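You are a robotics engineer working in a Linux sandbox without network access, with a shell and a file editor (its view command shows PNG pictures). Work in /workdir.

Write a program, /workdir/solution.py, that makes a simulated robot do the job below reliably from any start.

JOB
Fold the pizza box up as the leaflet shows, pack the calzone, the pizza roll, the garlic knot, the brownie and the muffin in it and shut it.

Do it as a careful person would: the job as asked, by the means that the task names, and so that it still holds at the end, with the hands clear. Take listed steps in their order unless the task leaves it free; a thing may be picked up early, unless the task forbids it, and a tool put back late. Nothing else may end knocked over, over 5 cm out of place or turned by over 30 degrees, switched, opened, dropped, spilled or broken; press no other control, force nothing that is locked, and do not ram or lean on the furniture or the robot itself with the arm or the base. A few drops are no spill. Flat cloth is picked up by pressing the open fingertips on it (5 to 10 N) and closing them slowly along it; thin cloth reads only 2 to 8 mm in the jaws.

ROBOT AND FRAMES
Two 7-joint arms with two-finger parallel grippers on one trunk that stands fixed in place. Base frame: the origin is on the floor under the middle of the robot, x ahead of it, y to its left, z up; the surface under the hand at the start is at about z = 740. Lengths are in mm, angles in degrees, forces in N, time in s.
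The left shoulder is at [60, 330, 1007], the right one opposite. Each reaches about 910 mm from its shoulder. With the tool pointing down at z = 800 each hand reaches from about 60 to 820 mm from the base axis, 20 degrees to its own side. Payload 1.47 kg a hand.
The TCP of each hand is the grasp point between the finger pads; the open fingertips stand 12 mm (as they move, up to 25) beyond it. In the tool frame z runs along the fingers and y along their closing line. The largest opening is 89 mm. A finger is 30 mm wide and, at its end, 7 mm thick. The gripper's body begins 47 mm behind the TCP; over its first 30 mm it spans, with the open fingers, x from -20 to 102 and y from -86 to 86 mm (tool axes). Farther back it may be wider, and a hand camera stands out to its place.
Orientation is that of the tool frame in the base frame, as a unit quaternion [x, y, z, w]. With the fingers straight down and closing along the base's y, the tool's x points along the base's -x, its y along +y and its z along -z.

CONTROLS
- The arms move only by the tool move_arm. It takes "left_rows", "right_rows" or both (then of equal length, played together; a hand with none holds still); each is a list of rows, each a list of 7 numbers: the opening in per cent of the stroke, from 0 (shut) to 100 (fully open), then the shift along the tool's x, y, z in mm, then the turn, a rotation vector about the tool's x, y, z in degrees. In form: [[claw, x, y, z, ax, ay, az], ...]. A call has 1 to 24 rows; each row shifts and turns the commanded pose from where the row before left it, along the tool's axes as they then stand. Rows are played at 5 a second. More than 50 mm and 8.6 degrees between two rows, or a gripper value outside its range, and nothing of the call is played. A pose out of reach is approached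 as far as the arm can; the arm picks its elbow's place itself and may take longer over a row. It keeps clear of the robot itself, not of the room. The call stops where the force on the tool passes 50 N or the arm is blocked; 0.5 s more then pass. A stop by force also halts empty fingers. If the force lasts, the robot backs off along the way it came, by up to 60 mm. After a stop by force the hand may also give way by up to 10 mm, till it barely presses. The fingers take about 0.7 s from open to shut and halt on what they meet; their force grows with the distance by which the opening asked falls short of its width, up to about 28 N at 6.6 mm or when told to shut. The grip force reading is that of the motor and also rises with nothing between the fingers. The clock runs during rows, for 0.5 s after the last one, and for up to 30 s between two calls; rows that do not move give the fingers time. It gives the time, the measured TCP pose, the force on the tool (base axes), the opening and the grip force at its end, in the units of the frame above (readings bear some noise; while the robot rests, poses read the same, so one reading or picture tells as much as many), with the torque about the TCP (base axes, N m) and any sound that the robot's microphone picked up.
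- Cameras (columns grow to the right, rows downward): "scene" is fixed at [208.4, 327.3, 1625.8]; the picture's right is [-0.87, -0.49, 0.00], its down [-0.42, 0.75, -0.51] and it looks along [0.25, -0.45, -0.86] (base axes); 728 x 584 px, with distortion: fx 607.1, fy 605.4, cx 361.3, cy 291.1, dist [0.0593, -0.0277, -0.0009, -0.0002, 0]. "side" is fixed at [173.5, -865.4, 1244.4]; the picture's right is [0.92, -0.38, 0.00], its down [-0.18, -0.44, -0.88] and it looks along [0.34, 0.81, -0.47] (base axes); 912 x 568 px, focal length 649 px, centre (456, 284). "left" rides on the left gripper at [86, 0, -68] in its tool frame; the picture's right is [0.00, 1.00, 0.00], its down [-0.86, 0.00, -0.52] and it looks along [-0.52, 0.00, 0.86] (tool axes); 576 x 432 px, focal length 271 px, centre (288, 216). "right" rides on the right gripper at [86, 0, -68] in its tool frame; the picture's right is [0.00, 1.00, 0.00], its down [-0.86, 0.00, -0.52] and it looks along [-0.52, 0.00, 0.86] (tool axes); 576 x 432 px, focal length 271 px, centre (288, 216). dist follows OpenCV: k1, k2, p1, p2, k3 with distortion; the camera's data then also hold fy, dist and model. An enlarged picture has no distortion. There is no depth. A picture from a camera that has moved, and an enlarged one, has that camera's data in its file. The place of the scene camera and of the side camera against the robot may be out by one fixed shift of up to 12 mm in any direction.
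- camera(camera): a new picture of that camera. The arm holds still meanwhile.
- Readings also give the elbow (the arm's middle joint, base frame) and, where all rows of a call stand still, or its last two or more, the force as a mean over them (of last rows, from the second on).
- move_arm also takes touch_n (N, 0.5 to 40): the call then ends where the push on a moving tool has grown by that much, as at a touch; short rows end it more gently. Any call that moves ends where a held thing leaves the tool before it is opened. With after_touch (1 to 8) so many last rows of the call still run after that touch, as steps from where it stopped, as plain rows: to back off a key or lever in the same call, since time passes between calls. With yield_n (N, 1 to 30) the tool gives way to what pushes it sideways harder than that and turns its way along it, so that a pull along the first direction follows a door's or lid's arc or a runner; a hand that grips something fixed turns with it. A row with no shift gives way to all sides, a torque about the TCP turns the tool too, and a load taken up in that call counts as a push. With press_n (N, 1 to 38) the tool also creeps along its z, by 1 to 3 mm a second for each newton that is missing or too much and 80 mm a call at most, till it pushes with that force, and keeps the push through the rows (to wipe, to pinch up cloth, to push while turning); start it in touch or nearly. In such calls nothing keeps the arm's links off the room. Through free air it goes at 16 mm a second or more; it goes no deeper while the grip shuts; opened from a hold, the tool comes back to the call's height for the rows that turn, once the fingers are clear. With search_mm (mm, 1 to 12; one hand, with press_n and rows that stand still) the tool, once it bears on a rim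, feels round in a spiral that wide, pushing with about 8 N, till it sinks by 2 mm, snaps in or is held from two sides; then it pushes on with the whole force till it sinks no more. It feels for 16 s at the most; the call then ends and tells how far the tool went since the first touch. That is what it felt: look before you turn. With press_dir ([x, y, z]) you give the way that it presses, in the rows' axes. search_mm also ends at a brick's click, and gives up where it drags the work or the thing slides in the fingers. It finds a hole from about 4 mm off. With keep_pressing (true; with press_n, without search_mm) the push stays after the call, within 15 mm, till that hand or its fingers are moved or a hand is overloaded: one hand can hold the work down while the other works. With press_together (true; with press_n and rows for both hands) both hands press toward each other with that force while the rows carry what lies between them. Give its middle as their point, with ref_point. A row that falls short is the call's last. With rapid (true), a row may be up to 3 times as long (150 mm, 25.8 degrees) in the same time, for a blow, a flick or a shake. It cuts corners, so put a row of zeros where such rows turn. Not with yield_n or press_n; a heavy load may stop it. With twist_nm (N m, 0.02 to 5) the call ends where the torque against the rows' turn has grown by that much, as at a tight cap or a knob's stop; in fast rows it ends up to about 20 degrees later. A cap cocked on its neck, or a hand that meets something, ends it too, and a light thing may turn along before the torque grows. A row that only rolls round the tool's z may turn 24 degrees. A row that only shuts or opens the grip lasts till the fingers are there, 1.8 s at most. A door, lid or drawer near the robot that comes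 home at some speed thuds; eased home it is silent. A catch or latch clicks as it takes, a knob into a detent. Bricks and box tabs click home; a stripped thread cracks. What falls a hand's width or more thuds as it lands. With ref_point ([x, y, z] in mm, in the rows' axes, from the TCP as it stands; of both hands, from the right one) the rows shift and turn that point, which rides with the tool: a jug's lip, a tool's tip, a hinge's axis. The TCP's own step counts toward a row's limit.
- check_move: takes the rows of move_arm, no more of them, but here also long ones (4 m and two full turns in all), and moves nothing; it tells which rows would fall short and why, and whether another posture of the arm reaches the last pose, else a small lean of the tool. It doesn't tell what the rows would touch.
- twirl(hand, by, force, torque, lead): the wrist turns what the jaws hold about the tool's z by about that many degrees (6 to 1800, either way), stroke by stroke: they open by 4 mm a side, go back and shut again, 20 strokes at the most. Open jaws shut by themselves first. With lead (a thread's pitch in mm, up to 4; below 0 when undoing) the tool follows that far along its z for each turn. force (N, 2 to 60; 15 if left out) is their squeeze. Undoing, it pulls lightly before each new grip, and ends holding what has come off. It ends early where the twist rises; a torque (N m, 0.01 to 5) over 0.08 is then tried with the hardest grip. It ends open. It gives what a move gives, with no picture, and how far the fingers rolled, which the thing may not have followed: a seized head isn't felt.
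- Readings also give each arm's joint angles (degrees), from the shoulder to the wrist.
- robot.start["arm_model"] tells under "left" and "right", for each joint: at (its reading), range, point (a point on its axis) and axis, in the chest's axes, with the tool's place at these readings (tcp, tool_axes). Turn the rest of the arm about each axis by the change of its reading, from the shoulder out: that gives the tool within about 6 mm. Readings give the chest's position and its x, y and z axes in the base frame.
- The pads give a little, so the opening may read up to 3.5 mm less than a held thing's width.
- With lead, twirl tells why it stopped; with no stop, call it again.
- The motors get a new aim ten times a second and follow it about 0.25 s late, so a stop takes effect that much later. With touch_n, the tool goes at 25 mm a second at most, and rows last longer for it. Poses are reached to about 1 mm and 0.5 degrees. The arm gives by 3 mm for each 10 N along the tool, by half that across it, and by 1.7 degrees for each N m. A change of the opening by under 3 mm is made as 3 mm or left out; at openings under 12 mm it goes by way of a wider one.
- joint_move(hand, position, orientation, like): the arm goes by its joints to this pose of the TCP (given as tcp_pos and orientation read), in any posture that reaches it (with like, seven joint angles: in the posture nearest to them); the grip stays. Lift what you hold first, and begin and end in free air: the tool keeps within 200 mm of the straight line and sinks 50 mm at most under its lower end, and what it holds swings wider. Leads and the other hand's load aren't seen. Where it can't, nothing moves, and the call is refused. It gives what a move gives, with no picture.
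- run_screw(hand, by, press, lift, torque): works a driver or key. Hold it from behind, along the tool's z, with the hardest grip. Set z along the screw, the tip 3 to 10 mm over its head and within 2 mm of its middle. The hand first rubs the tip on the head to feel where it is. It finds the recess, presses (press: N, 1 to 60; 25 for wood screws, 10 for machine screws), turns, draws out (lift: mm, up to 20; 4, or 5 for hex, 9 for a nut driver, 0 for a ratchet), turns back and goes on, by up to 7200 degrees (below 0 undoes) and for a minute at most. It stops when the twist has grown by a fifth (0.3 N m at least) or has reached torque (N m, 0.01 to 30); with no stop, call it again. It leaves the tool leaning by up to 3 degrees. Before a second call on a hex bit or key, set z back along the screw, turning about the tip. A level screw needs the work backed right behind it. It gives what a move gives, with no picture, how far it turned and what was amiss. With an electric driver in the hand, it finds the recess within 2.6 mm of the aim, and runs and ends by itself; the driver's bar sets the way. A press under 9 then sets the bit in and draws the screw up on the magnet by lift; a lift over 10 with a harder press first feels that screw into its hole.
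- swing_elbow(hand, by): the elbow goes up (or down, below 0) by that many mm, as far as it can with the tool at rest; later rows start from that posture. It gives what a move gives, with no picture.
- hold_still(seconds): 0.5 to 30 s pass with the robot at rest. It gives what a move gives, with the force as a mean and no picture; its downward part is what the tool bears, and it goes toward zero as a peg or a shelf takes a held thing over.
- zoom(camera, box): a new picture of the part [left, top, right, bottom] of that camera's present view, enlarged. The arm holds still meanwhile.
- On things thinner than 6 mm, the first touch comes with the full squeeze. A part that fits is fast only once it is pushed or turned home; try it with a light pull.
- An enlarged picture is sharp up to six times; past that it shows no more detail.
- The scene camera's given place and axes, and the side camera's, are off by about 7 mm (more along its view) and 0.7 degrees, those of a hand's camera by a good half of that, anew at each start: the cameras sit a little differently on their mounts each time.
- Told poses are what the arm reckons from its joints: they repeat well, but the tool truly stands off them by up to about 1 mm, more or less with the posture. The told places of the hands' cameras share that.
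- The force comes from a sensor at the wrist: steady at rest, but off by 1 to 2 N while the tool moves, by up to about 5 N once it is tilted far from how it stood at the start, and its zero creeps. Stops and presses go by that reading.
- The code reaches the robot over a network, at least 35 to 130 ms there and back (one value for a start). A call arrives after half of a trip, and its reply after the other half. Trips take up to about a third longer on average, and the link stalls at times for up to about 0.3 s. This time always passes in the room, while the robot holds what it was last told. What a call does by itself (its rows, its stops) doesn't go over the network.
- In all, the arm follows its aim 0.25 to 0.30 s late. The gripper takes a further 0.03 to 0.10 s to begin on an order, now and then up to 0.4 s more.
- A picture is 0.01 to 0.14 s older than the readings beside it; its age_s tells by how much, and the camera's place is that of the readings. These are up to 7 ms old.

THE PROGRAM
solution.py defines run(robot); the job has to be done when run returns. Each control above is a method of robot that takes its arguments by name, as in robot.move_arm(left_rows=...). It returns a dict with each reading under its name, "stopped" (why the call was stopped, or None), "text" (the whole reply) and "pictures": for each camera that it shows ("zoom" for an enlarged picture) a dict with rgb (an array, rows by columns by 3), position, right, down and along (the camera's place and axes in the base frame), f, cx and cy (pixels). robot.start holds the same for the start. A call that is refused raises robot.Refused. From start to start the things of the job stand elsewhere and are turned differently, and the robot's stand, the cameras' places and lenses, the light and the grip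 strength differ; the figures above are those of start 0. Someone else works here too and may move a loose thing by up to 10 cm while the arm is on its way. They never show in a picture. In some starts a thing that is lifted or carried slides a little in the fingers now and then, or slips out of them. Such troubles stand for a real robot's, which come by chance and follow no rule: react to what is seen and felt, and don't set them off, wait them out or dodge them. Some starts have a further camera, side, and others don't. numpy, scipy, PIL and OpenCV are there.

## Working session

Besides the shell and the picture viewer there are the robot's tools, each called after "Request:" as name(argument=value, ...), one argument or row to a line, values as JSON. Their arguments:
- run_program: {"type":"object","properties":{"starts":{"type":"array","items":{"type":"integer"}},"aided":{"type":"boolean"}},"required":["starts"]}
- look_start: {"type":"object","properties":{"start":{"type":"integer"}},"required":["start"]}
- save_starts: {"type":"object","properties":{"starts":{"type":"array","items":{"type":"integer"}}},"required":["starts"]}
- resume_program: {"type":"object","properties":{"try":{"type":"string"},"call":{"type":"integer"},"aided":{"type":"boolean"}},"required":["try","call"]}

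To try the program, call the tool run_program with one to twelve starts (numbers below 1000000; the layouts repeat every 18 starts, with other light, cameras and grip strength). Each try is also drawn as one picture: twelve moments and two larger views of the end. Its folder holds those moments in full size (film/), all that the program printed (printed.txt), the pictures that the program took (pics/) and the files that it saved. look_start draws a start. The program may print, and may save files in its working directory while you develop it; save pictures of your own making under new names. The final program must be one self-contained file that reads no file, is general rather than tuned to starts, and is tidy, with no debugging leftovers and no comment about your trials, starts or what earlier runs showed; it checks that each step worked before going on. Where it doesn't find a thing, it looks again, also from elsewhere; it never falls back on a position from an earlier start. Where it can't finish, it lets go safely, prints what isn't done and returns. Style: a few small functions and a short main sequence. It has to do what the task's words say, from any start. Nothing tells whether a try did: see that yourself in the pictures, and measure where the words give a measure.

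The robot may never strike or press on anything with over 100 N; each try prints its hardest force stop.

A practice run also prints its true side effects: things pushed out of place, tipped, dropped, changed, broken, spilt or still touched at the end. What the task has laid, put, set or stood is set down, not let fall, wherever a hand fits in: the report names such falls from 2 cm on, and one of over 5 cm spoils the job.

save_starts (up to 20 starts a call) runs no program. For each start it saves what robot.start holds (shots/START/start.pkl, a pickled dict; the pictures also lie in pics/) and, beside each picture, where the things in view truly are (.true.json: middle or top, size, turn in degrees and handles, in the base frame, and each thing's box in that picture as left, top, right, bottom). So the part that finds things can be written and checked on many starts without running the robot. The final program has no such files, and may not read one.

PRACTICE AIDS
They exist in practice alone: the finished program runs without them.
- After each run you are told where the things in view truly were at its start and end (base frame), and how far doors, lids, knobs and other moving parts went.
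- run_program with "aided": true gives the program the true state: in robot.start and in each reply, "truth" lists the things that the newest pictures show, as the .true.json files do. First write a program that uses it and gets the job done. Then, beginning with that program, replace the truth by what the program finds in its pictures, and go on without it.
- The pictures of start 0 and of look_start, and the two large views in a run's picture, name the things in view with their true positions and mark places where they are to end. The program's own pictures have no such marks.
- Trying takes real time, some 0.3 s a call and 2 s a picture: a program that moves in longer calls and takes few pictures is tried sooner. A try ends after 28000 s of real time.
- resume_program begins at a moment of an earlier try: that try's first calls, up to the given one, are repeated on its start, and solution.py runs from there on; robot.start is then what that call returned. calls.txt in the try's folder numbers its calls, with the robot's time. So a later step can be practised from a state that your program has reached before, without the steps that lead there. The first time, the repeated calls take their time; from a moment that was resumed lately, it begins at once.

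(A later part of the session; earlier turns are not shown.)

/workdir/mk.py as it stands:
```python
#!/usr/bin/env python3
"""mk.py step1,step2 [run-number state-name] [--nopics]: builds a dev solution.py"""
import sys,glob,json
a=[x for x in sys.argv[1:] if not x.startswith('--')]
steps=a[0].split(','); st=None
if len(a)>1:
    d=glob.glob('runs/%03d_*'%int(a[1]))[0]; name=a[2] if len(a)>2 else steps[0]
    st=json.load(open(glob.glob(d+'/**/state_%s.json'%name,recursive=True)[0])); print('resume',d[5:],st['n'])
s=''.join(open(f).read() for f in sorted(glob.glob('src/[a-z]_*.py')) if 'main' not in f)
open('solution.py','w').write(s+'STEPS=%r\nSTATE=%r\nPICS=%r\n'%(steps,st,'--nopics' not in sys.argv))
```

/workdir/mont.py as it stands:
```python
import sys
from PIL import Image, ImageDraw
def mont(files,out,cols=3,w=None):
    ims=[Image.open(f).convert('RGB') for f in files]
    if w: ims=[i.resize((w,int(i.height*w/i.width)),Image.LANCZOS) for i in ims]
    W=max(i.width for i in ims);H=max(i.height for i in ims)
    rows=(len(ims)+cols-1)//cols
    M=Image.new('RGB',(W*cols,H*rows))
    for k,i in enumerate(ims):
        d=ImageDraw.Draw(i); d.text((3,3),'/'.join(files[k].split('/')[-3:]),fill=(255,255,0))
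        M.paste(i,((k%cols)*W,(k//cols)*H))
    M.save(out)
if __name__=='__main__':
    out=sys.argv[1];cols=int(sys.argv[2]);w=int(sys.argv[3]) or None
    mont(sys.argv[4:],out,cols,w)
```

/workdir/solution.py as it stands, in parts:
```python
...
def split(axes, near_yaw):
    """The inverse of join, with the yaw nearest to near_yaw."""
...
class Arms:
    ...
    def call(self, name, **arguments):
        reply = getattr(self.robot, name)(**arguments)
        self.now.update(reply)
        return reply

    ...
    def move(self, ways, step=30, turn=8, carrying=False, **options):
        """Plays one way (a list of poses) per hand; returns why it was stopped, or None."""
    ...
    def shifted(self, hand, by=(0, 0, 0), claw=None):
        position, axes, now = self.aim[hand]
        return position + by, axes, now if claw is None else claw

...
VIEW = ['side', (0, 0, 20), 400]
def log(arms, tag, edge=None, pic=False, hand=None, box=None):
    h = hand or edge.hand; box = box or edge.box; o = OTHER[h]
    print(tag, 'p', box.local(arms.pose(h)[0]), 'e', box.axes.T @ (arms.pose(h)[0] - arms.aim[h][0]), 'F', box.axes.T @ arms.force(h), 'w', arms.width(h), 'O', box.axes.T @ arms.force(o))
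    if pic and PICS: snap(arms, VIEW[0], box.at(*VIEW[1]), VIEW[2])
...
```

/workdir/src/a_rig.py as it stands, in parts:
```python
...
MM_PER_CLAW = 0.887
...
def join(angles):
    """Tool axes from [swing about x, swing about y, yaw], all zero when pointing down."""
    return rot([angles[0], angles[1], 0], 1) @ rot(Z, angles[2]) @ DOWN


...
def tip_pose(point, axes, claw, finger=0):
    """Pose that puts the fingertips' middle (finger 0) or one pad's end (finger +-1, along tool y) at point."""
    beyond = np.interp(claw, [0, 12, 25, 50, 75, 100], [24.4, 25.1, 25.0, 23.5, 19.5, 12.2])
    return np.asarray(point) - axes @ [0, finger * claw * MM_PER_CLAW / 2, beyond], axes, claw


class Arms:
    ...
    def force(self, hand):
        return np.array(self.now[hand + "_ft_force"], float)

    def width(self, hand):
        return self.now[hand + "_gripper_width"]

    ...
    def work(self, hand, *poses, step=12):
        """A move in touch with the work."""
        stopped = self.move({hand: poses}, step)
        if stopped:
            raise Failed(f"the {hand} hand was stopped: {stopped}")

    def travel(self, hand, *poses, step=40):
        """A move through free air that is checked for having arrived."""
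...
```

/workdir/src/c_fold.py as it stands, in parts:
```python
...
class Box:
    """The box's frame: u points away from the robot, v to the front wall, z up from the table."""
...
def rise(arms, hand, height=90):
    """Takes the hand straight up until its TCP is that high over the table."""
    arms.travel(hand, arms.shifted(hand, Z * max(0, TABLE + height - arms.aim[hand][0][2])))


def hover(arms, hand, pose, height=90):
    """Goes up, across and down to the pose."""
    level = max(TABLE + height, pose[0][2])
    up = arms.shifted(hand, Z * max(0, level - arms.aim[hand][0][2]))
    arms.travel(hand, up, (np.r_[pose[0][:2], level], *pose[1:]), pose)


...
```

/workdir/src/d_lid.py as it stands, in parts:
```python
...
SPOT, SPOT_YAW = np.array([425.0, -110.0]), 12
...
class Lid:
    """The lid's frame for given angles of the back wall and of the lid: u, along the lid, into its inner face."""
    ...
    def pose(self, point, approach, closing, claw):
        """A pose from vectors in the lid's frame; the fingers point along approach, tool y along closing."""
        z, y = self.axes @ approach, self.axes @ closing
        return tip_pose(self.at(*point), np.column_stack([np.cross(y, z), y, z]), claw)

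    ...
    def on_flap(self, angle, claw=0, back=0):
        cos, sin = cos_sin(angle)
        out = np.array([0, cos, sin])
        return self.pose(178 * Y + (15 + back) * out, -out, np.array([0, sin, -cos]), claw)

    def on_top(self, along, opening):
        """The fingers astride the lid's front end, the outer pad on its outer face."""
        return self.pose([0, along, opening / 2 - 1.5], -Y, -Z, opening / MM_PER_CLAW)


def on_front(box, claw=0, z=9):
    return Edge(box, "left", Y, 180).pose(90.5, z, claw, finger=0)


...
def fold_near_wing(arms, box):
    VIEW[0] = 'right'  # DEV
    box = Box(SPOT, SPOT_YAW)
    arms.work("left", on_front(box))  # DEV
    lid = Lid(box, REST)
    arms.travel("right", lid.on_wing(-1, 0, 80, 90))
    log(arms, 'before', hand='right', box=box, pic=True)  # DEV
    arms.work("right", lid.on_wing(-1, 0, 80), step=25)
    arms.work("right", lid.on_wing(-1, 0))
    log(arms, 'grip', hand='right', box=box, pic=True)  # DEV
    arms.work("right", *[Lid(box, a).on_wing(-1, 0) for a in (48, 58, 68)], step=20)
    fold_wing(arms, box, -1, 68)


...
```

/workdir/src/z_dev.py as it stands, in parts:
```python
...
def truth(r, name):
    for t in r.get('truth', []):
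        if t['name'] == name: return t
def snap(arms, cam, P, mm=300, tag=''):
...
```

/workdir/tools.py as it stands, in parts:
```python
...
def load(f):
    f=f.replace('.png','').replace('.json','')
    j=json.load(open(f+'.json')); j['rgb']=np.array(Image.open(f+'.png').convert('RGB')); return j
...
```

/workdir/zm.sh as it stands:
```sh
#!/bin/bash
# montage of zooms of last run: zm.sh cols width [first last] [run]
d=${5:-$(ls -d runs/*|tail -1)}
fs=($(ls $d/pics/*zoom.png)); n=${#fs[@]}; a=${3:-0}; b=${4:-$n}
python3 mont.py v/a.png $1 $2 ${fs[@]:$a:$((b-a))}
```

```bash
cd /workdir && python3 - <<'E'
import json,glob
for s in range(18):
    f=glob.glob('shots/%d/pics/*scene.true.json'%s)[0]
    T=json.load(open(f))['things']
    print(s,' | '.join('%s %s %s y%s'%(t['name'][-6:],[round(x) for x in t.get('centre',t.get('top'))],t['size'],t.get('yaw')) for t in T if any(k in t['name'] for k in('calz','roll','knot','brow','muff'))))
print(json.dumps([t for t in T if 'knot' in t['name'] or 'board' in t['name'] or 'inside' in t['name']]))
E
ls shots/16/pics
```

```text
0 alzone [305, 168, 764] [29.0, 57.0, 24.0] y-72.0 | a roll [401, 203, 763] [44.0, 44.0, 22.0] y-72.0 | c knot [498, 234, 763] [42.0, 42.0, 23.0] y-72.0 | rownie [375, 119, 763] [40.0, 40.0, 22.0] y-72.0 | muffin [472, 150, 766] [45.0, 45.0, 28.0] y-72.0
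1 alzone [328, 196, 764] [29.0, 57.0, 24.0] y-84.0 | a roll [429, 211, 763] [44.0, 44.0, 22.0] y-84.0 | c knot [530, 223, 763] [42.0, 42.0, 23.0] y-84.0 | rownie [386, 134, 763] [40.0, 40.0, 22.0] y-84.0 | muffin [487, 145, 766] [45.0, 45.0, 28.0] y-84.0
2 alzone [325, 188, 764] [29.0, 57.0, 24.0] y-87.0 | a roll [426, 196, 763] [44.0, 44.0, 22.0] y-87.0 | c knot [528, 200, 763] [42.0, 42.0, 23.0] y-87.0 | rownie [379, 121, 763] [40.0, 40.0, 22.0] y-87.0 | muffin [481, 126, 766] [45.0, 45.0, 28.0] y-87.0
3 alzone [314, 191, 764] [29.0, 57.0, 24.0] y-82.0 | a roll [415, 209, 763] [44.0, 44.0, 22.0] y-82.0 | c knot [516, 223, 763] [42.0, 42.0, 23.0] y-82.0 | rownie [374, 130, 763] [40.0, 40.0, 22.0] y-82.0 | muffin [475, 145, 766] [45.0, 45.0, 28.0] y-82.0
4 alzone [315, 192, 764] [29.0, 57.0, 24.0] y-89.0 | a roll [417, 196, 763] [44.0, 44.0, 22.0] y-89.0 | c knot [519, 197, 763] [42.0, 42.0, 23.0] y-89.0 | rownie [367, 123, 763] [40.0, 40.0, 22.0] y-89.0 | muffin [469, 125, 766] [45.0, 45.0, 28.0] y-89.0
5 alzone [301, 192, 764] [29.0, 57.0, 24.0] y-83.0 | a roll [402, 209, 763] [44.0, 44.0, 22.0] y-83.0 | c knot [503, 221, 763] [42.0, 42.0, 23.0] y-83.0 | rownie [361, 131, 763] [40.0, 40.0, 22.0] y-83.0 | muffin [462, 144, 766] [45.0, 45.0, 28.0] y-83.0
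6 alzone [334, 194, 764] [29.0, 57.0, 24.0] y-93.0 | a roll [436, 192, 763] [44.0, 44.0, 22.0] y-93.0 | c knot [538, 186, 763] [42.0, 42.0, 23.0] y-93.0 | rownie [381, 122, 763] [40.0, 40.0, 22.0] y-93.0 | muffin [483, 117, 766] [45.0, 45.0, 28.0] y-93.0
7 alzone [325, 204, 764] [29.0, 57.0, 24.0] y-87.0 | a roll [427, 213, 763] [44.0, 44.0, 22.0] y-87.0 | c knot [528, 218, 763] [42.0, 42.0, 23.0] y-87.0 | rownie [379, 138, 763] [40.0, 40.0, 22.0] y-87.0 | muffin [481, 144, 766] [45.0, 45.0, 28.0] y-87.0
8 alzone [330, 195, 764] [29.0, 57.0, 24.0] y-92.0 | a roll [432, 194, 763] [44.0, 44.0, 22.0] y-92.0 | c knot [534, 190, 763] [42.0, 42.0, 23.0] y-92.0 | rownie [378, 124, 763] [40.0, 40.0, 22.0] y-92.0 | muffin [480, 120, 766] [45.0, 45.0, 28.0] y-92.0
9 alzone [341, 186, 764] [29.0, 57.0, 24.0] y-85.0 | a roll [442, 198, 763] [44.0, 44.0, 22.0] y-85.0 | c knot [543, 207, 763] [42.0, 42.0, 23.0] y-85.0 | rownie [397, 122, 763] [40.0, 40.0, 22.0] y-85.0 | muffin [499, 131, 766] [45.0, 45.0, 28.0] y-85.0
10 alzone [344, 189, 764] [29.0, 57.0, 24.0] y-90.0 | a roll [446, 191, 763] [44.0, 44.0, 22.0] y-90.0 | c knot [548, 191, 763] [42.0, 42.0, 23.0] y-90.0 | rownie [394, 120, 763] [40.0, 40.0, 22.0] y-90.0 | muffin [496, 119, 766] [45.0, 45.0, 28.0] y-90.0
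11 alzone [303, 183, 764] [29.0, 57.0, 24.0] y-71.0 | a roll [398, 219, 763] [44.0, 44.0, 22.0] y-71.0 | c knot [495, 252, 763] [42.0, 42.0, 23.0] y-71.0 | rownie [373, 134, 763] [40.0, 40.0, 22.0] y-71.0 | muffin [470, 167, 766] [45.0, 45.0, 28.0] y-71.0
12 alzone [319, 189, 764] [29.0, 57.0, 24.0] y-85.0 | a roll [420, 201, 763] [44.0, 44.0, 22.0] y-85.0 | c knot [522, 210, 763] [42.0, 42.0, 23.0] y-85.0 | rownie [375, 125, 763] [40.0, 40.0, 22.0] y-85.0 | muffin [477, 133, 766] [45.0, 45.0, 28.0] y-85.0
13 alzone [334, 202, 764] [29.0, 57.0, 24.0] y-93.0 | a roll [436, 199, 763] [44.0, 44.0, 22.0] y-93.0 | c knot [538, 193, 763] [42.0, 42.0, 23.0] y-93.0 | rownie [381, 130, 763] [40.0, 40.0, 22.0] y-93.0 | muffin [483, 124, 766] [45.0, 45.0, 28.0] y-93.0
14 alzone [317, 218, 764] [29.0, 57.0, 24.0] y-94.0 | a roll [419, 215, 763] [44.0, 44.0, 22.0] y-94.0 | c knot [520, 209, 763] [42.0, 42.0, 23.0] y-94.0 | rownie [363, 147, 763] [40.0, 40.0, 22.0] y-94.0 | muffin [465, 140, 766] [45.0, 45.0, 28.0] y-94.0
15 alzone [302, 192, 764] [29.0, 57.0, 24.0] y-85.0 | a roll [403, 204, 763] [44.0, 44.0, 22.0] y-85.0 | c knot [505, 212, 763] [42.0, 42.0, 23.0] y-85.0 | rownie [359, 128, 763] [40.0, 40.0, 22.0] y-85.0 | muffin [460, 136, 766] [45.0, 45.0, 28.0] y-85.0
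16 alzone [320, 193, 764] [29.0, 57.0, 24.0] y-93.0 | a roll [422, 191, 763] [44.0, 44.0, 22.0] y-93.0 | c knot [524, 186, 763] [42.0, 42.0, 23.0] y-93.0 | rownie [368, 122, 763] [40.0, 40.0, 22.0] y-93.0 | muffin [470, 117, 766] [45.0, 45.0, 28.0] y-93.0
17 alzone [333, 203, 764] [29.0, 57.0, 24.0] y-88.0 | a roll [434, 210, 763] [44.0, 44.0, 22.0] y-88.0 | c knot [536, 212, 763] [42.0, 42.0, 23.0] y-88.0 | rownie [385, 136, 763] [40.0, 40.0, 22.0] y-88.0 | muffin [487, 139, 766] [45.0, 45.0, 28.0] y-88.0
[{"name": "pizza box inside", "top": [379.0, -93.0, 743.0], "size": [151.0, 151.0], "yaw": -178.0}, {"name": "garlic knot", "centre": [536.0, 212.0, 763.0], "size": [42.0, 42.0, 23.0], "yaw": -88.0, "tilt": 0, "foot_top_z": [752.0, 775.0], "box": [363, 189, 384, 207]}, {"name": "bread board", "centre": [435.0, 174.0, 746.0], "size": [135.0, 280.0, 12.0], "yaw": -88.0, "tilt": 0, "foot_top_z": [740.0, 752.0], "box": [252, 192, 406, 260]}]
000_left.json
000_left.png
000_left.true.json
000_right.json
000_right.png
000_right.true.json
000_scene.json
000_scene.png
000_scene.true.json
000_side.json
000_side.png
000_side.true.json
```

```bash
cd /workdir && python3 mont.py v/a.png 3 576 shots/{0,3,7,11,14,16}/pics/000_left.png
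```

```text
(no output)
```

View /workdir/v/a.png

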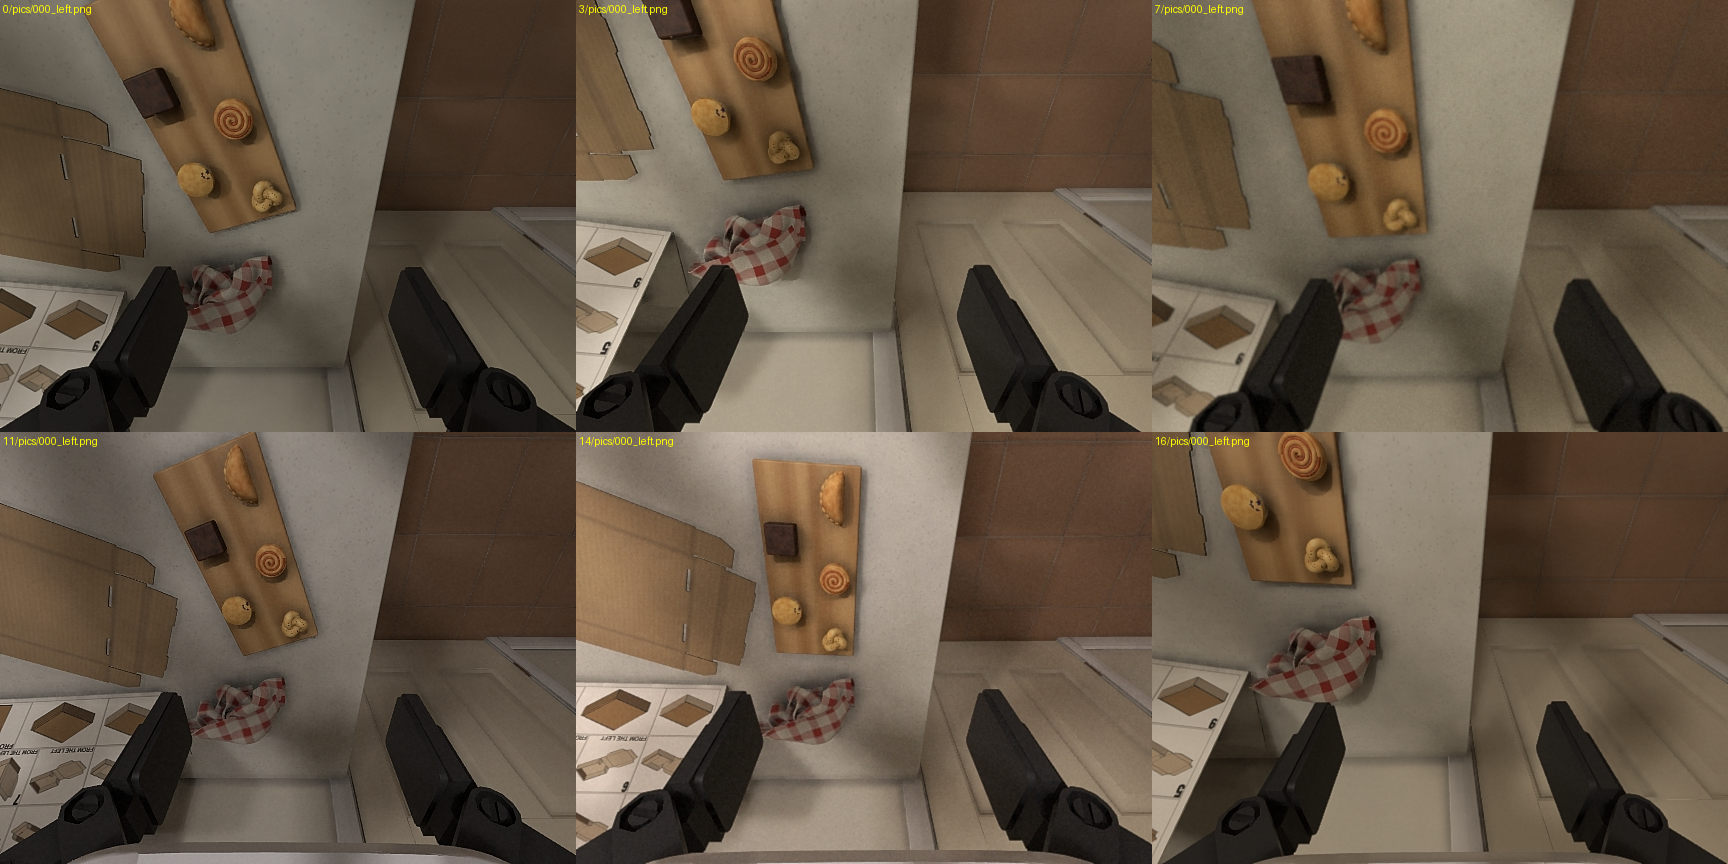

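```bash
cd /workdir && cat > src/y_exp.py <<'E'

FOODS = {"calzone": (29, (0, 0)), "pizza roll": (44, (-42, -42)), "garlic knot": (42, (42, -42)), "brownie": (40, (-42, 42)), "muffin": (45, (42, 42))}
def squeeze_test(arms, box):
    box = Box(SPOT, SPOT_YAW)
    arms.work("left", on_front(box, 30)); rise(arms, "left", 120)
    arms.travel("left", ([400, 150, 950], join([0, 0, 180]), 70))
    r = arms.robot.camera(camera='left')
    for name, (w, spot) in FOODS.items():
        t = truth(r, name)
        if not t: t = truth(arms.robot.camera(camera='scene'), name)
        axes = join([0, 0, t['yaw'] + 270])
        at = lambda mm, z=756: tip_pose([*t['centre'][:2], z], axes, mm / MM_PER_CLAW)
        hover(arms, "left", at(w + 12), 100)
        for mm in (w + 6, w + 2.5, w - 1, w - 4.5):
            arms.work("left", at(mm))
            print(name, mm, arms.width("left"), arms.now['left_gripper_force'], arms.force('left'))
        snap(arms, 'left', None)
        arms.work("left", at(w + 12)); rise(arms, "left", 100)
E
./mk.py squeeze_test 36 end
```

```text
resume 036_start16 219
```

Request:
resume_program(
  try="036_start16",
  call=219,
  aided=true,
)

```text
start 16: the program ran to its end; ended at 332 s after 45 calls; force stops 0; side effects: none; picture: runs/037_start16/film.png
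truly, at the start (base frame, mm): pizza box middle [397.0, -127.0, 741.0], turned 165.0 degrees; calzone middle [320.0, 193.0, 764.0], turned -93.0 degrees; pizza box inside top [397.0, -129.0, 743.0], turned 165.0 degrees; pizza roll middle [422.0, 191.0, 763.0], turned -93.0 degrees; garlic knot middle [524.0, 186.0, 763.0], turned -93.0 degrees; brownie middle [368.0, 122.0, 763.0], turned -93.0 degrees; muffin middle [470.0, 117.0, 766.0], turned -93.0 degrees; dishtowel middle [677.0, 156.0, 768.0], its own corners [[634.0, 176.0, 741.0], [664.0, 237.0, 766.0], [632.0, 220.0, 768.0], [717.0, 38.0, 754.0]], 16% lying open; pizza box right side middle [291.0, -98.0, 741.0], turned to 0.0 degrees (shut 90.0, open 0.0); pizza box back wall middle [367.0, -239.0, 741.0], turned to -0.0 degrees (shut 90.0, open 0.0); bread board middle [420.0, 155.0, 746.0], turned -93.0 degrees; pizza box right back ear middle [260.0, -209.0, 741.0], turned to 0.0 degrees (shut 90.0, open 0.0); pizza box left side middle [504.0, -157.0, 741.0], turned to 0.0 degrees (shut 90.0, open 0.0); pizza box front wall middle [428.0, -16.0, 741.0], turned to -0.0 degrees (shut 90.0, open 0.0); pizza box right front ear middle [322.0, 16.0, 741.0], turned to -0.0 degrees (shut 90.0, open 0.0); pizza box wall top middle [435.0, 8.0, 741.0], turned to 0.0 degrees (shut 90.0, open 0.0)
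truly, at the end (base frame, mm): pizza box middle [425.0, -110.0, 741.0], turned -168.0 degrees; calzone middle [320.0, 193.0, 764.0], turned -93.0 degrees; pizza box inside top [425.0, -111.0, 743.0], turned -168.0 degrees; pizza roll middle [422.0, 191.0, 763.0], turned -93.0 degrees; garlic knot middle [524.0, 186.0, 763.0], turned -93.0 degrees; brownie middle [368.0, 122.0, 763.0], turned -93.0 degrees; muffin middle [470.0, 117.0, 766.0], turned -93.0 degrees; bread board middle [420.0, 155.0, 746.0], turned -93.0 degrees; pizza box lid flap middle [485.0, -394.0, 858.0], turned to 67.4 degrees (shut 90.0, open 0.0); pizza box wall top middle [406.0, -21.0, 785.0], turned to 78.7 degrees (shut 90.0, open 0.0); pizza box lid middle [469.0, -317.0, 801.0], turned to -0.7 degrees (shut 90.0, open 0.0); pizza box front wall middle [405.0, -17.0, 763.0], turned to 89.4 degrees (shut 90.0, open 0.0); pizza box inner wall middle [406.0, -24.0, 765.0], turned to 100.1 degrees (shut 90.0, open 0.0); pizza box right lid wing middle [377.0, -333.0, 815.0], turned to 60.1 degrees (shut 90.0, open 0.0); pizza box left lid wing middle [559.0, -294.0, 815.0], turned to 60.3 degrees (shut 90.0, open 0.0); dishtowel middle [677.0, 156.0, 768.0], its own corners [[634.0, 176.0, 741.0], [664.0, 237.0, 766.0], [632.0, 220.0, 768.0], [717.0, 38.0, 754.0]], 16% lying open
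truly, parts that move: pizza box right side turns from 90 (shut) to 0 (open) degrees: 0 at the start, 0 to 88.7 on the way, 88.6 at the end; pizza box back wall turns from 90 (shut) to 0 (open) degrees: -0 at the start, -0 to 27.3 on the way, 27.3 at the end; pizza box right back ear turns from 90 (shut) to 0 (open) degrees: 0 at the start, 0 to 0 on the way, 0 at the end; pizza box left side turns from 90 (shut) to 0 (open) degrees: 0 at the start, 0 to 88.7 on the way, 88.5 at the end; pizza box front wall turns from 90 (shut) to 0 (open) degrees: -0 at the start, -0 to 89.9 on the way, 89.4 at the end; pizza box right front ear turns from 90 (shut) to 0 (open) degrees: -0 at the start, -0 to -0 on the way, -0 at the end; pizza box wall top turns from 90 (shut) to 0 (open) degrees: 0 at the start, 0 to 80.2 on the way, 78.7 at the end; pizza box inner wall turns from 90 (shut) to 0 (open) degrees: 100.4 at the start, 100.1 to 100.5 on the way, 100.1 at the end
== squeeze_test call 219 t 283.2
calzone 35 34.8 0.1 [ 0.1 -0.4  1.2]
calzone 31.5 31.5 0.0 [ 0.  -0.4  1. ]
calzone 28 27.9 1.2 [ 0.  -0.4  1.1]
calzone 24.5 27.2 6.3 [ 0.1 -0.6  1.2]
     ([425.0, -110.0, 741.0], -168.0, 0) lf=67 rlw=60 llw=60 fw=89 wt=79 iw=100 bw=27
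        lf[   0 -290  118] lid[   0 -212   61] rlw[ -93 -208   75] llw[  93 -208   75] bw[   0 -112   11]
pizza roll 50 49.6 0.1 [-0.1 -0.4  1.1]
pizza roll 46.5 46.7 0.0 [ 0.  -0.4  1. ]
pizza roll 43 43.1 0.7 [-0.1 -0.4  1.1]
pizza roll 39.5 40.1 1.9 [-0.1 -0.3  1.4]
     ([425.0, -110.0, 741.0], -168.0, 0) lf=67 rlw=60 llw=60 fw=89 wt=79 iw=100 bw=27
        lf[   0 -290  118] lid[   0 -212   61] rlw[ -93 -208   75] llw[  93 -208   75] bw[   0 -112   11]
garlic knot 48 48.5 0.1 [-0.1 -0.2  0.9]
garlic knot 44.5 44.5 0.0 [-0.1 -0.2  0.7]
garlic knot 41 42.0 0.9 [-0.1 -0.2  0.8]
garlic knot 37.5 42.0 14.1 [-0.1 -0.3  0.9]
     ([425.0, -110.0, 741.0], -168.0, 0) lf=67 rlw=60 llw=60 fw=89 wt=79 iw=100
        lf[   0 -290  118] lid[   0 -212   61] rlw[ -93 -208   75] llw[  93 -208   75]
brownie 46 46.0 0.0 [ 0.2 -0.3  1.3]
brownie 42.5 42.8 0.0 [ 0.2 -0.3  1.1]
brownie 39 39.1 0.8 [ 0.1 -0.2  1.3]
brownie 35.5 35.1 2.3 [ 0.1 -0.2  1.9]
     ([425.0, -110.0, 741.0], -168.0, 0) lf=67 fw=89 wt=79 iw=100 rlw=60 llw=60 bw=27
        lf[   0 -290  118] lid[   0 -212   61] rlw[ -93 -208   75] llw[  93 -208   75] bw[   0 -112   11]
muffin 51 51.1 0.1 [-0.2 -0.2  1.1]
muffin 47.5 47.1 0.1 [ 0.1 -0.1  1.1]
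muffin 44 44.5 0.6 [ 0.1 -0.2  1. ]
muffin 40.5 40.5 1.1 [0.2 0.  0.8]
     ([425.0, -110.0, 741.0], -168.0, 0) lf=67 fw=89 wt=79 iw=100 rlw=60 llw=60
        lf[   0 -290  118] lid[   0 -212   61] rlw[ -93 -208   75] llw[  93 -208   75]
== end call 264 t 331.9
```

```bash
cd /workdir && rm src/y_exp.py
python3 - <<'E'
s=open('src/d_lid.py').read()
s=s.replace('''    def on_top(self, along, opening):
        """The fingers astride the lid's front end, the outer pad on its outer face."""
        return self.pose([0, along, opening / 2 - 1.5], -Y, -Z, opening / MM_PER_CLAW)
''','''    def astride(self, outer, inner):
        """The pose over the lid's front end with the ends of the two pads at these (along, inward) points."""
        span = np.r_[0, np.subtract(inner, outer)]
        opening = np.linalg.norm(span)
        return self.pose(np.r_[0, outer] + span / 2, np.cross(X, span) / opening, -span / opening, opening / MM_PER_CLAW)
''')
s=s.replace('''    arms.work("left", on_front(box))  # DEV\n''','')
s+='''

def tuck_flap(arms, box):
    """Backs the lid with one finger while the other folds the flap right over, and starts the lid's hinge."""
    VIEW[0] = 'side'; VIEW[1] = (0, -100, 100); VIEW[2] = 500  # DEV
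    box = Box(SPOT, SPOT_YAW)
    hover(arms, "left", on_front(box, 30), 80)
    arms.work("left", on_front(box))
    lid = Lid(box, 27)
    arms.travel("right", lid.astride((235, -25), (235, 55)))
    arms.work("right", lid.astride((160, -25), (160, 55)), step=20)
    log(arms, 'astride', hand='right', box=box, pic=True)  # DEV
    arms.work("right", *[Lid(box, back).astride((160, -1.5), (160, 68)) for back in range(30, 81, 10)], step=20)
    log(arms, 'lifted', hand='right', box=box, pic=True)  # DEV
    lid = Lid(box, 80)
    way = [(166, (205, 55)), (168, (199, 25)), (166, (180, 27)), (160, (164, 22)), (150, (150, 14)), (143, (143, 9))]
    arms.work("right", *[lid.astride((along, -1.5), inner) for along, inner in way[:2]], step=10)
    log(arms, 'poised', hand='right', box=box, pic=True)  # DEV
    arms.work("right", *[lid.astride((along, -1.5), inner) for along, inner in way[2:]], step=6)
    log(arms, 'pinched', hand='right', box=box, pic=True)  # DEV
    arms.work("right", *[Lid(box, 88, a).astride((143, -1.5), (143, 9)) for a in range(0, 41, 10)], step=15)
    log(arms, 'hinge', hand='right', box=box, pic=True)  # DEV
    arms.call("hold_still", seconds=6)
    arms.work("right", *[Lid(box, *a).astride((143, -1.5), (143, 9)) for a in np.linspace((88, 40), (48, 17), 6)[1:]], step=20)
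    lid = Lid(box, 48, 17)
    arms.work("right", lid.astride((143, -15), (143, 55)), lid.astride((215, -15), (215, 55)), step=20)
    log(arms, 'free', hand='right', box=box, pic=True)  # DEV
'''
open('src/d_lid.py','w').write(s)
E
cat > src/e_food.py <<'E'


# ---------------------------------------------------------------- packing

FOODS = {"calzone": (28, (0, 0)), "pizza roll": (44, (-42, -42)), "garlic knot": (42, (42, -42)), "brownie": (40, (-42, 42)), "muffin": (45, (42, 42))}


def grip_gently(arms, width):
    """Shuts the left hand a little further each time until it feels the food."""
    for gap in np.arange(width - 1, width - 14, -1.5):
        arms.work("left", *[arms.shifted("left", claw=mm / MM_PER_CLAW) for mm in (gap + 4, gap + 4)])
        arms.work("left", arms.shifted("left", claw=gap / MM_PER_CLAW))
        print('   gap', gap, arms.width("left"), arms.now["left_gripper_force"])  # DEV
        if arms.now["left_gripper_force"] > 2.2:
            return True
    return False


def pack(arms, box):
    box = Box(SPOT, SPOT_YAW)
    arms.work("left", on_front(box, 30))
    rise(arms, "left", 120)
    arms.travel("left", ([400, 150, 950], join([0, 0, 180]), 70))
    r = arms.robot.camera(camera='left')
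    for name, (width, spot) in FOODS.items():
        t = truth(r, name) or truth(arms.robot.camera(camera='scene'), name)
        axes = join([0, 0, t['yaw'] + 270])
        hover(arms, "left", tip_pose([*t['centre'][:2], 756], axes, (width + 14) / MM_PER_CLAW), 85)
        grip_gently(arms, width)
        claw, axes = arms.aim["left"][2], join([0, 0, box.yaw + 180])
        way = [arms.shifted("left", 36 * Z), tip_pose(box.at(spot[0] / 2, 115, 56), axes, claw), tip_pose(box.at(*spot, 56), axes, claw), tip_pose(box.at(*spot, 7.3), axes, claw)]
        print(name, arms.move({"left": way}, 15, carrying=True), arms.width("left"), arms.now["left_gripper_force"], arms.force("left"))
        arms.work("left", arms.shifted("left", claw=(width + 6) / MM_PER_CLAW))
        rise(arms, "left", 85)
    snap(arms, 'left', None)
E
./mk.py pack,tuck_flap 36 end
python3 - <<'E'
import sys; sys.argv=['x']
exec(open('solution.py').read())
import kin
box=Box(SPOT,SPOT_YAW)
q=np.array([-48.9,71.1,81.6,118.0,-76.6,74.1,156.1])
print(Lid(box,27).on_flap(0)[1], Lid(box,27).astride((160,-25),(160,55))[1])
for n,p in [('a',Lid(box,27).astride((235,-25),(235,55))),('b',Lid(box,80).astride((168,-1.5),(199,25))),('c',Lid(box,80).astride((143,-1.5),(143,9))),('d',Lid(box,88,40).astride((143,-1.5),(143,9)))]:
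    w=p[0]-p[1][:,2]*270
    print(n,p[0],split(p[1],-120),np.linalg.norm(w-[60,-330,1007]))
E
grep -n "joint angles" runs/036_start16/calls.txt | tail -2; tail -3 runs/036_start16/calls.txt
```

```text
resume 036_start16 219
[[ 1.  0. -0.]
 [ 0. -0.  1.]
 [ 0. -1. -0.]] [[ 1.  0. -0.]
 [ 0. -0.  1.]
 [ 0. -1. -0.]]
a [ 497. -451.  888.] [  62.   13. -168.] 603.6164448941627
b [ 455. -249.  979.] [  58.   12. -168.] 479.0711483021578
c [ 451. -234.  950.] [  10.    2. -168.] 455.0443310623701
d [423. -99. 915.] [ -37.   -8. -168.] 526.1823872129959
217 282.2 s move_arm
218 283.2 s move_arm
219 283.2 s zoom
```

```bash
cd /workdir && python3 - <<'E'
s=open('src/d_lid.py').read()
s=s.replace('''    arms.work("right", *[Lid(box, 88, a).astride((143, -1.5), (143, 9)) for a in range(0, 41, 10)], step=15)
''','''    arms.work("right", Lid(box, 88).astride((143, -1.5), (143, 9)))
    arms.work("left", on_front(box, 30))
    hover(arms, "left", (box.at(-90, 280, 150), *arms.aim["left"][1:]))
    arms.work("right", *[Lid(box, 88, a).astride((143, -1.5), (143, 9)) for a in range(10, 41, 10)], step=15)
''')
open('src/d_lid.py','w').write(s)
E
./mk.py pack,tuck_flap 36 end
```

```text
resume 036_start16 219
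```

Request:
resume_program(
  try="036_start16",
  call=219,
  aided=true,
)

```text
start 16: the program ran to its end; ended at 413 s after 85 calls; force stops 0; side effects: none; picture: runs/038_start16/film.png
truly, at the start (base frame, mm): pizza box middle [397.0, -127.0, 741.0], turned 165.0 degrees; calzone middle [320.0, 193.0, 764.0], turned -93.0 degrees; pizza box inside top [397.0, -129.0, 743.0], turned 165.0 degrees; pizza roll middle [422.0, 191.0, 763.0], turned -93.0 degrees; garlic knot middle [524.0, 186.0, 763.0], turned -93.0 degrees; brownie middle [368.0, 122.0, 763.0], turned -93.0 degrees; muffin middle [470.0, 117.0, 766.0], turned -93.0 degrees; dishtowel middle [677.0, 156.0, 768.0], its own corners [[634.0, 176.0, 741.0], [664.0, 237.0, 766.0], [632.0, 220.0, 768.0], [717.0, 38.0, 754.0]], 16% lying open; pizza box right side middle [291.0, -98.0, 741.0], turned to 0.0 degrees (shut 90.0, open 0.0); pizza box back wall middle [367.0, -239.0, 741.0], turned to -0.0 degrees (shut 90.0, open 0.0); bread board middle [420.0, 155.0, 746.0], turned -93.0 degrees; pizza box right back ear middle [260.0, -209.0, 741.0], turned to 0.0 degrees (shut 90.0, open 0.0); pizza box left side middle [504.0, -157.0, 741.0], turned to 0.0 degrees (shut 90.0, open 0.0); pizza box front wall middle [428.0, -16.0, 741.0], turned to -0.0 degrees (shut 90.0, open 0.0); pizza box right front ear middle [322.0, 16.0, 741.0], turned to -0.0 degrees (shut 90.0, open 0.0); pizza box wall top middle [435.0, 8.0, 741.0], turned to 0.0 degrees (shut 90.0, open 0.0)
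truly, at the end (base frame, mm): pizza box middle [426.0, -113.0, 741.0], turned -168.0 degrees; calzone middle [426.0, -115.0, 755.0], turned -81.0 degrees; pizza box inside top [426.0, -115.0, 743.0], turned -168.0 degrees; pizza roll middle [394.0, -164.0, 754.0], turned -78.0 degrees; garlic knot middle [476.0, -147.0, 754.0], turned -78.0 degrees; brownie middle [376.0, -81.0, 754.0], turned -78.0 degrees; muffin middle [458.0, -63.0, 757.0], turned -78.0 degrees; pizza box lid flap middle [467.0, -304.0, 932.0], turned to 100.5 degrees (shut 90.0, open 0.0); pizza box lid middle [461.0, -278.0, 849.0], turned to 16.7 degrees (shut 90.0, open 0.0); pizza box right lid wing middle [368.0, -286.0, 859.0], turned to 60.0 degrees (shut 90.0, open 0.0); pizza box left lid wing middle [550.0, -247.0, 859.0], turned to 60.2 degrees (shut 90.0, open 0.0); bread board middle [420.0, 155.0, 746.0], turned -93.0 degrees; pizza box wall top middle [407.0, -24.0, 785.0], turned to 77.9 degrees (shut 90.0, open 0.0); pizza box front wall middle [406.0, -21.0, 763.0], turned to 89.5 degrees (shut 90.0, open 0.0); pizza box inner wall middle [408.0, -28.0, 765.0], turned to 101.0 degrees (shut 90.0, open 0.0); pizza box back wall middle [449.0, -220.0, 757.0], turned to 44.1 degrees (shut 90.0, open 0.0)
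truly, parts that move: pizza box right side turns from 90 (shut) to 0 (open) degrees: 0 at the start, 0 to 88.6 on the way, 88.6 at the end; pizza box back wall turns from 90 (shut) to 0 (open) degrees: -0 at the start, -0 to 81.3 on the way, 44.1 at the end; pizza box right back ear turns from 90 (shut) to 0 (open) degrees: 0 at the start, 0 to 88.7 on the way, 85.4 at the end; pizza box left side turns from 90 (shut) to 0 (open) degrees: 0 at the start, 0 to 88.5 on the way, 88.5 at the end; pizza box front wall turns from 90 (shut) to 0 (open) degrees: -0 at the start, -0 to 89.9 on the way, 89.5 at the end; pizza box right front ear turns from 90 (shut) to 0 (open) degrees: -0 at the start, -0 to -0 on the way, -0 at the end; pizza box wall top turns from 90 (shut) to 0 (open) degrees: 0 at the start, 0 to 80.1 on the way, 77.9 at the end; pizza box inner wall turns from 90 (shut) to 0 (open) degrees: 100.5 at the start, 100.1 to 101.6 on the way, 101 at the end

   gap 38.5 38.4 2.9
pizza roll None 38.4 2.6 [ 0.  -0.8  0.9]
   gap 41.0 42.0 0.1
   gap 39.5 42.0 4.1
garlic knot None 42.0 4.3 [ 0.1 -0.3  0.9]
   gap 39.0 39.5 0.7
   gap 37.5 38.0 1.1
   gap 36.0 36.9 1.6
STOPPED stopped in row 1 (left hand): the held thing left the tool; the commanded pose is now the measured one
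   gap 34.5 35.1 1.7
   gap 33.0 33.2 3.2
brownie None 33.2 3.1 [ 0.2 -0.6  0.7]
   gap 44.0 44.5 0.3
   gap 42.5 42.8 1.3
   gap 41.0 41.2 1.6
   gap 39.5 39.5 2.4
muffin None 39.5 2.2 [ 0.1 -0.4  1. ]
     ([425.0, -110.0, 741.0], -168.0, 0) wt=79 lfe=90 iw=100 ls=88 fw=89 lf=67 lbe=81 rs=89
        lf[   0 -290  118] lid[   0 -212   61]
== tuck_flap call 281 t 377.6
astride p [  -0.6 -280.9  113.9] e [-0.6  0.6  0. ] F [-0.8  0.7  0.3] w 80.0 O [-0.3 -0.8  1.3]
     ([425.0, -110.0, 741.0], -168.0, 0) iw=102 fw=90 lf=67 wt=79 lfe=90 llw=60 rlw=60 rs=89
        lf[  -1 -291  116] lid[   0 -213   60] llw[  93 -209   74] rlw[ -94 -209   74]
lifted p [ -0.2 -99.6 225.5] e [-0.2  0.1  0.1] F [ 0.  -0.3  0.2] w 69.9 O [ 0.2 -0.   1.4]
     ([425.0, -110.0, 741.0], -168.0, 0) iw=102 fw=90 wt=79 lf=67 lid=6 rs=89 ls=88 rlw=60 llw=60
        lf[   0 -117  228] lid[  -1 -118  131] rlw[ -93 -105  136] llw[  92 -104  136]
poised p [  -0.5 -141.9  239. ] e [-0.5  0.3  0.3] F [-0.7  0.4 -0.1] w 41.2 O [-0.2 -0.3  1.5]
     ([425.0, -110.0, 742.0], -168.0, 0) iw=102 fw=90 wt=79 lf=67 lid=6 rs=89 ls=88 llw=60 rlw=60
        lf[  -1 -118  228] lid[  -1 -119  131] llw[  92 -105  136] rlw[ -93 -106  136]
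STOPPED stopped in row 10 (right hand): the held thing left the tool; the commanded pose is now the measured one
pinched p [   0.4 -126.5  210.5] e [0.4 0.4 0.5] F [-0.6 -0.1  0.1] w 11.2 O [0.3 0.3 0.8]
     ([425.0, -110.0, 742.0], -168.0, 0) lf=166 iw=102 fw=90 wt=79 lid=8 rlw=60 llw=60 rs=89 ls=88
        lf[   1 -125  203] lid[   0 -119  131] rlw[ -92 -105  136] llw[  93 -105  136]
hinge p [  0.1  11.5 175.8] e [0.1 0.6 1.2] F [-0.4 -0.   1.6] w 11.2 O [ 0.1 -0.4  1.3]
     ([425.0, -107.0, 741.0], -168.0, 0) lf=167 lid=36 rlw=60 llw=60 wt=78 iw=101 fw=90 rs=89 ls=88
        lf[  1   8 172] lid[  0 -38 116] rlw[-92 -24 110] llw[ 93 -25 110]
free p [   0.5 -202.7  254. ] e [0.5 0.5 0.6] F [-0.6  0.3  0.5] w 69.9 O [ 0.2 -0.6  1. ]
     ([426.0, -113.0, 741.0], -168.0, 0) lf=100 lid=17 rlw=60 llw=60 wt=78 fw=90 iw=101 bw=44
        lf[   1 -198  192] lid[   0 -172  109] rlw[ -92 -160  119] llw[  94 -160  119] bw[   1 -113   17]
== end call 304 t 413.2
```

```bash
cd /workdir && ./zm.sh 3 600
```

```text
(no output)
```

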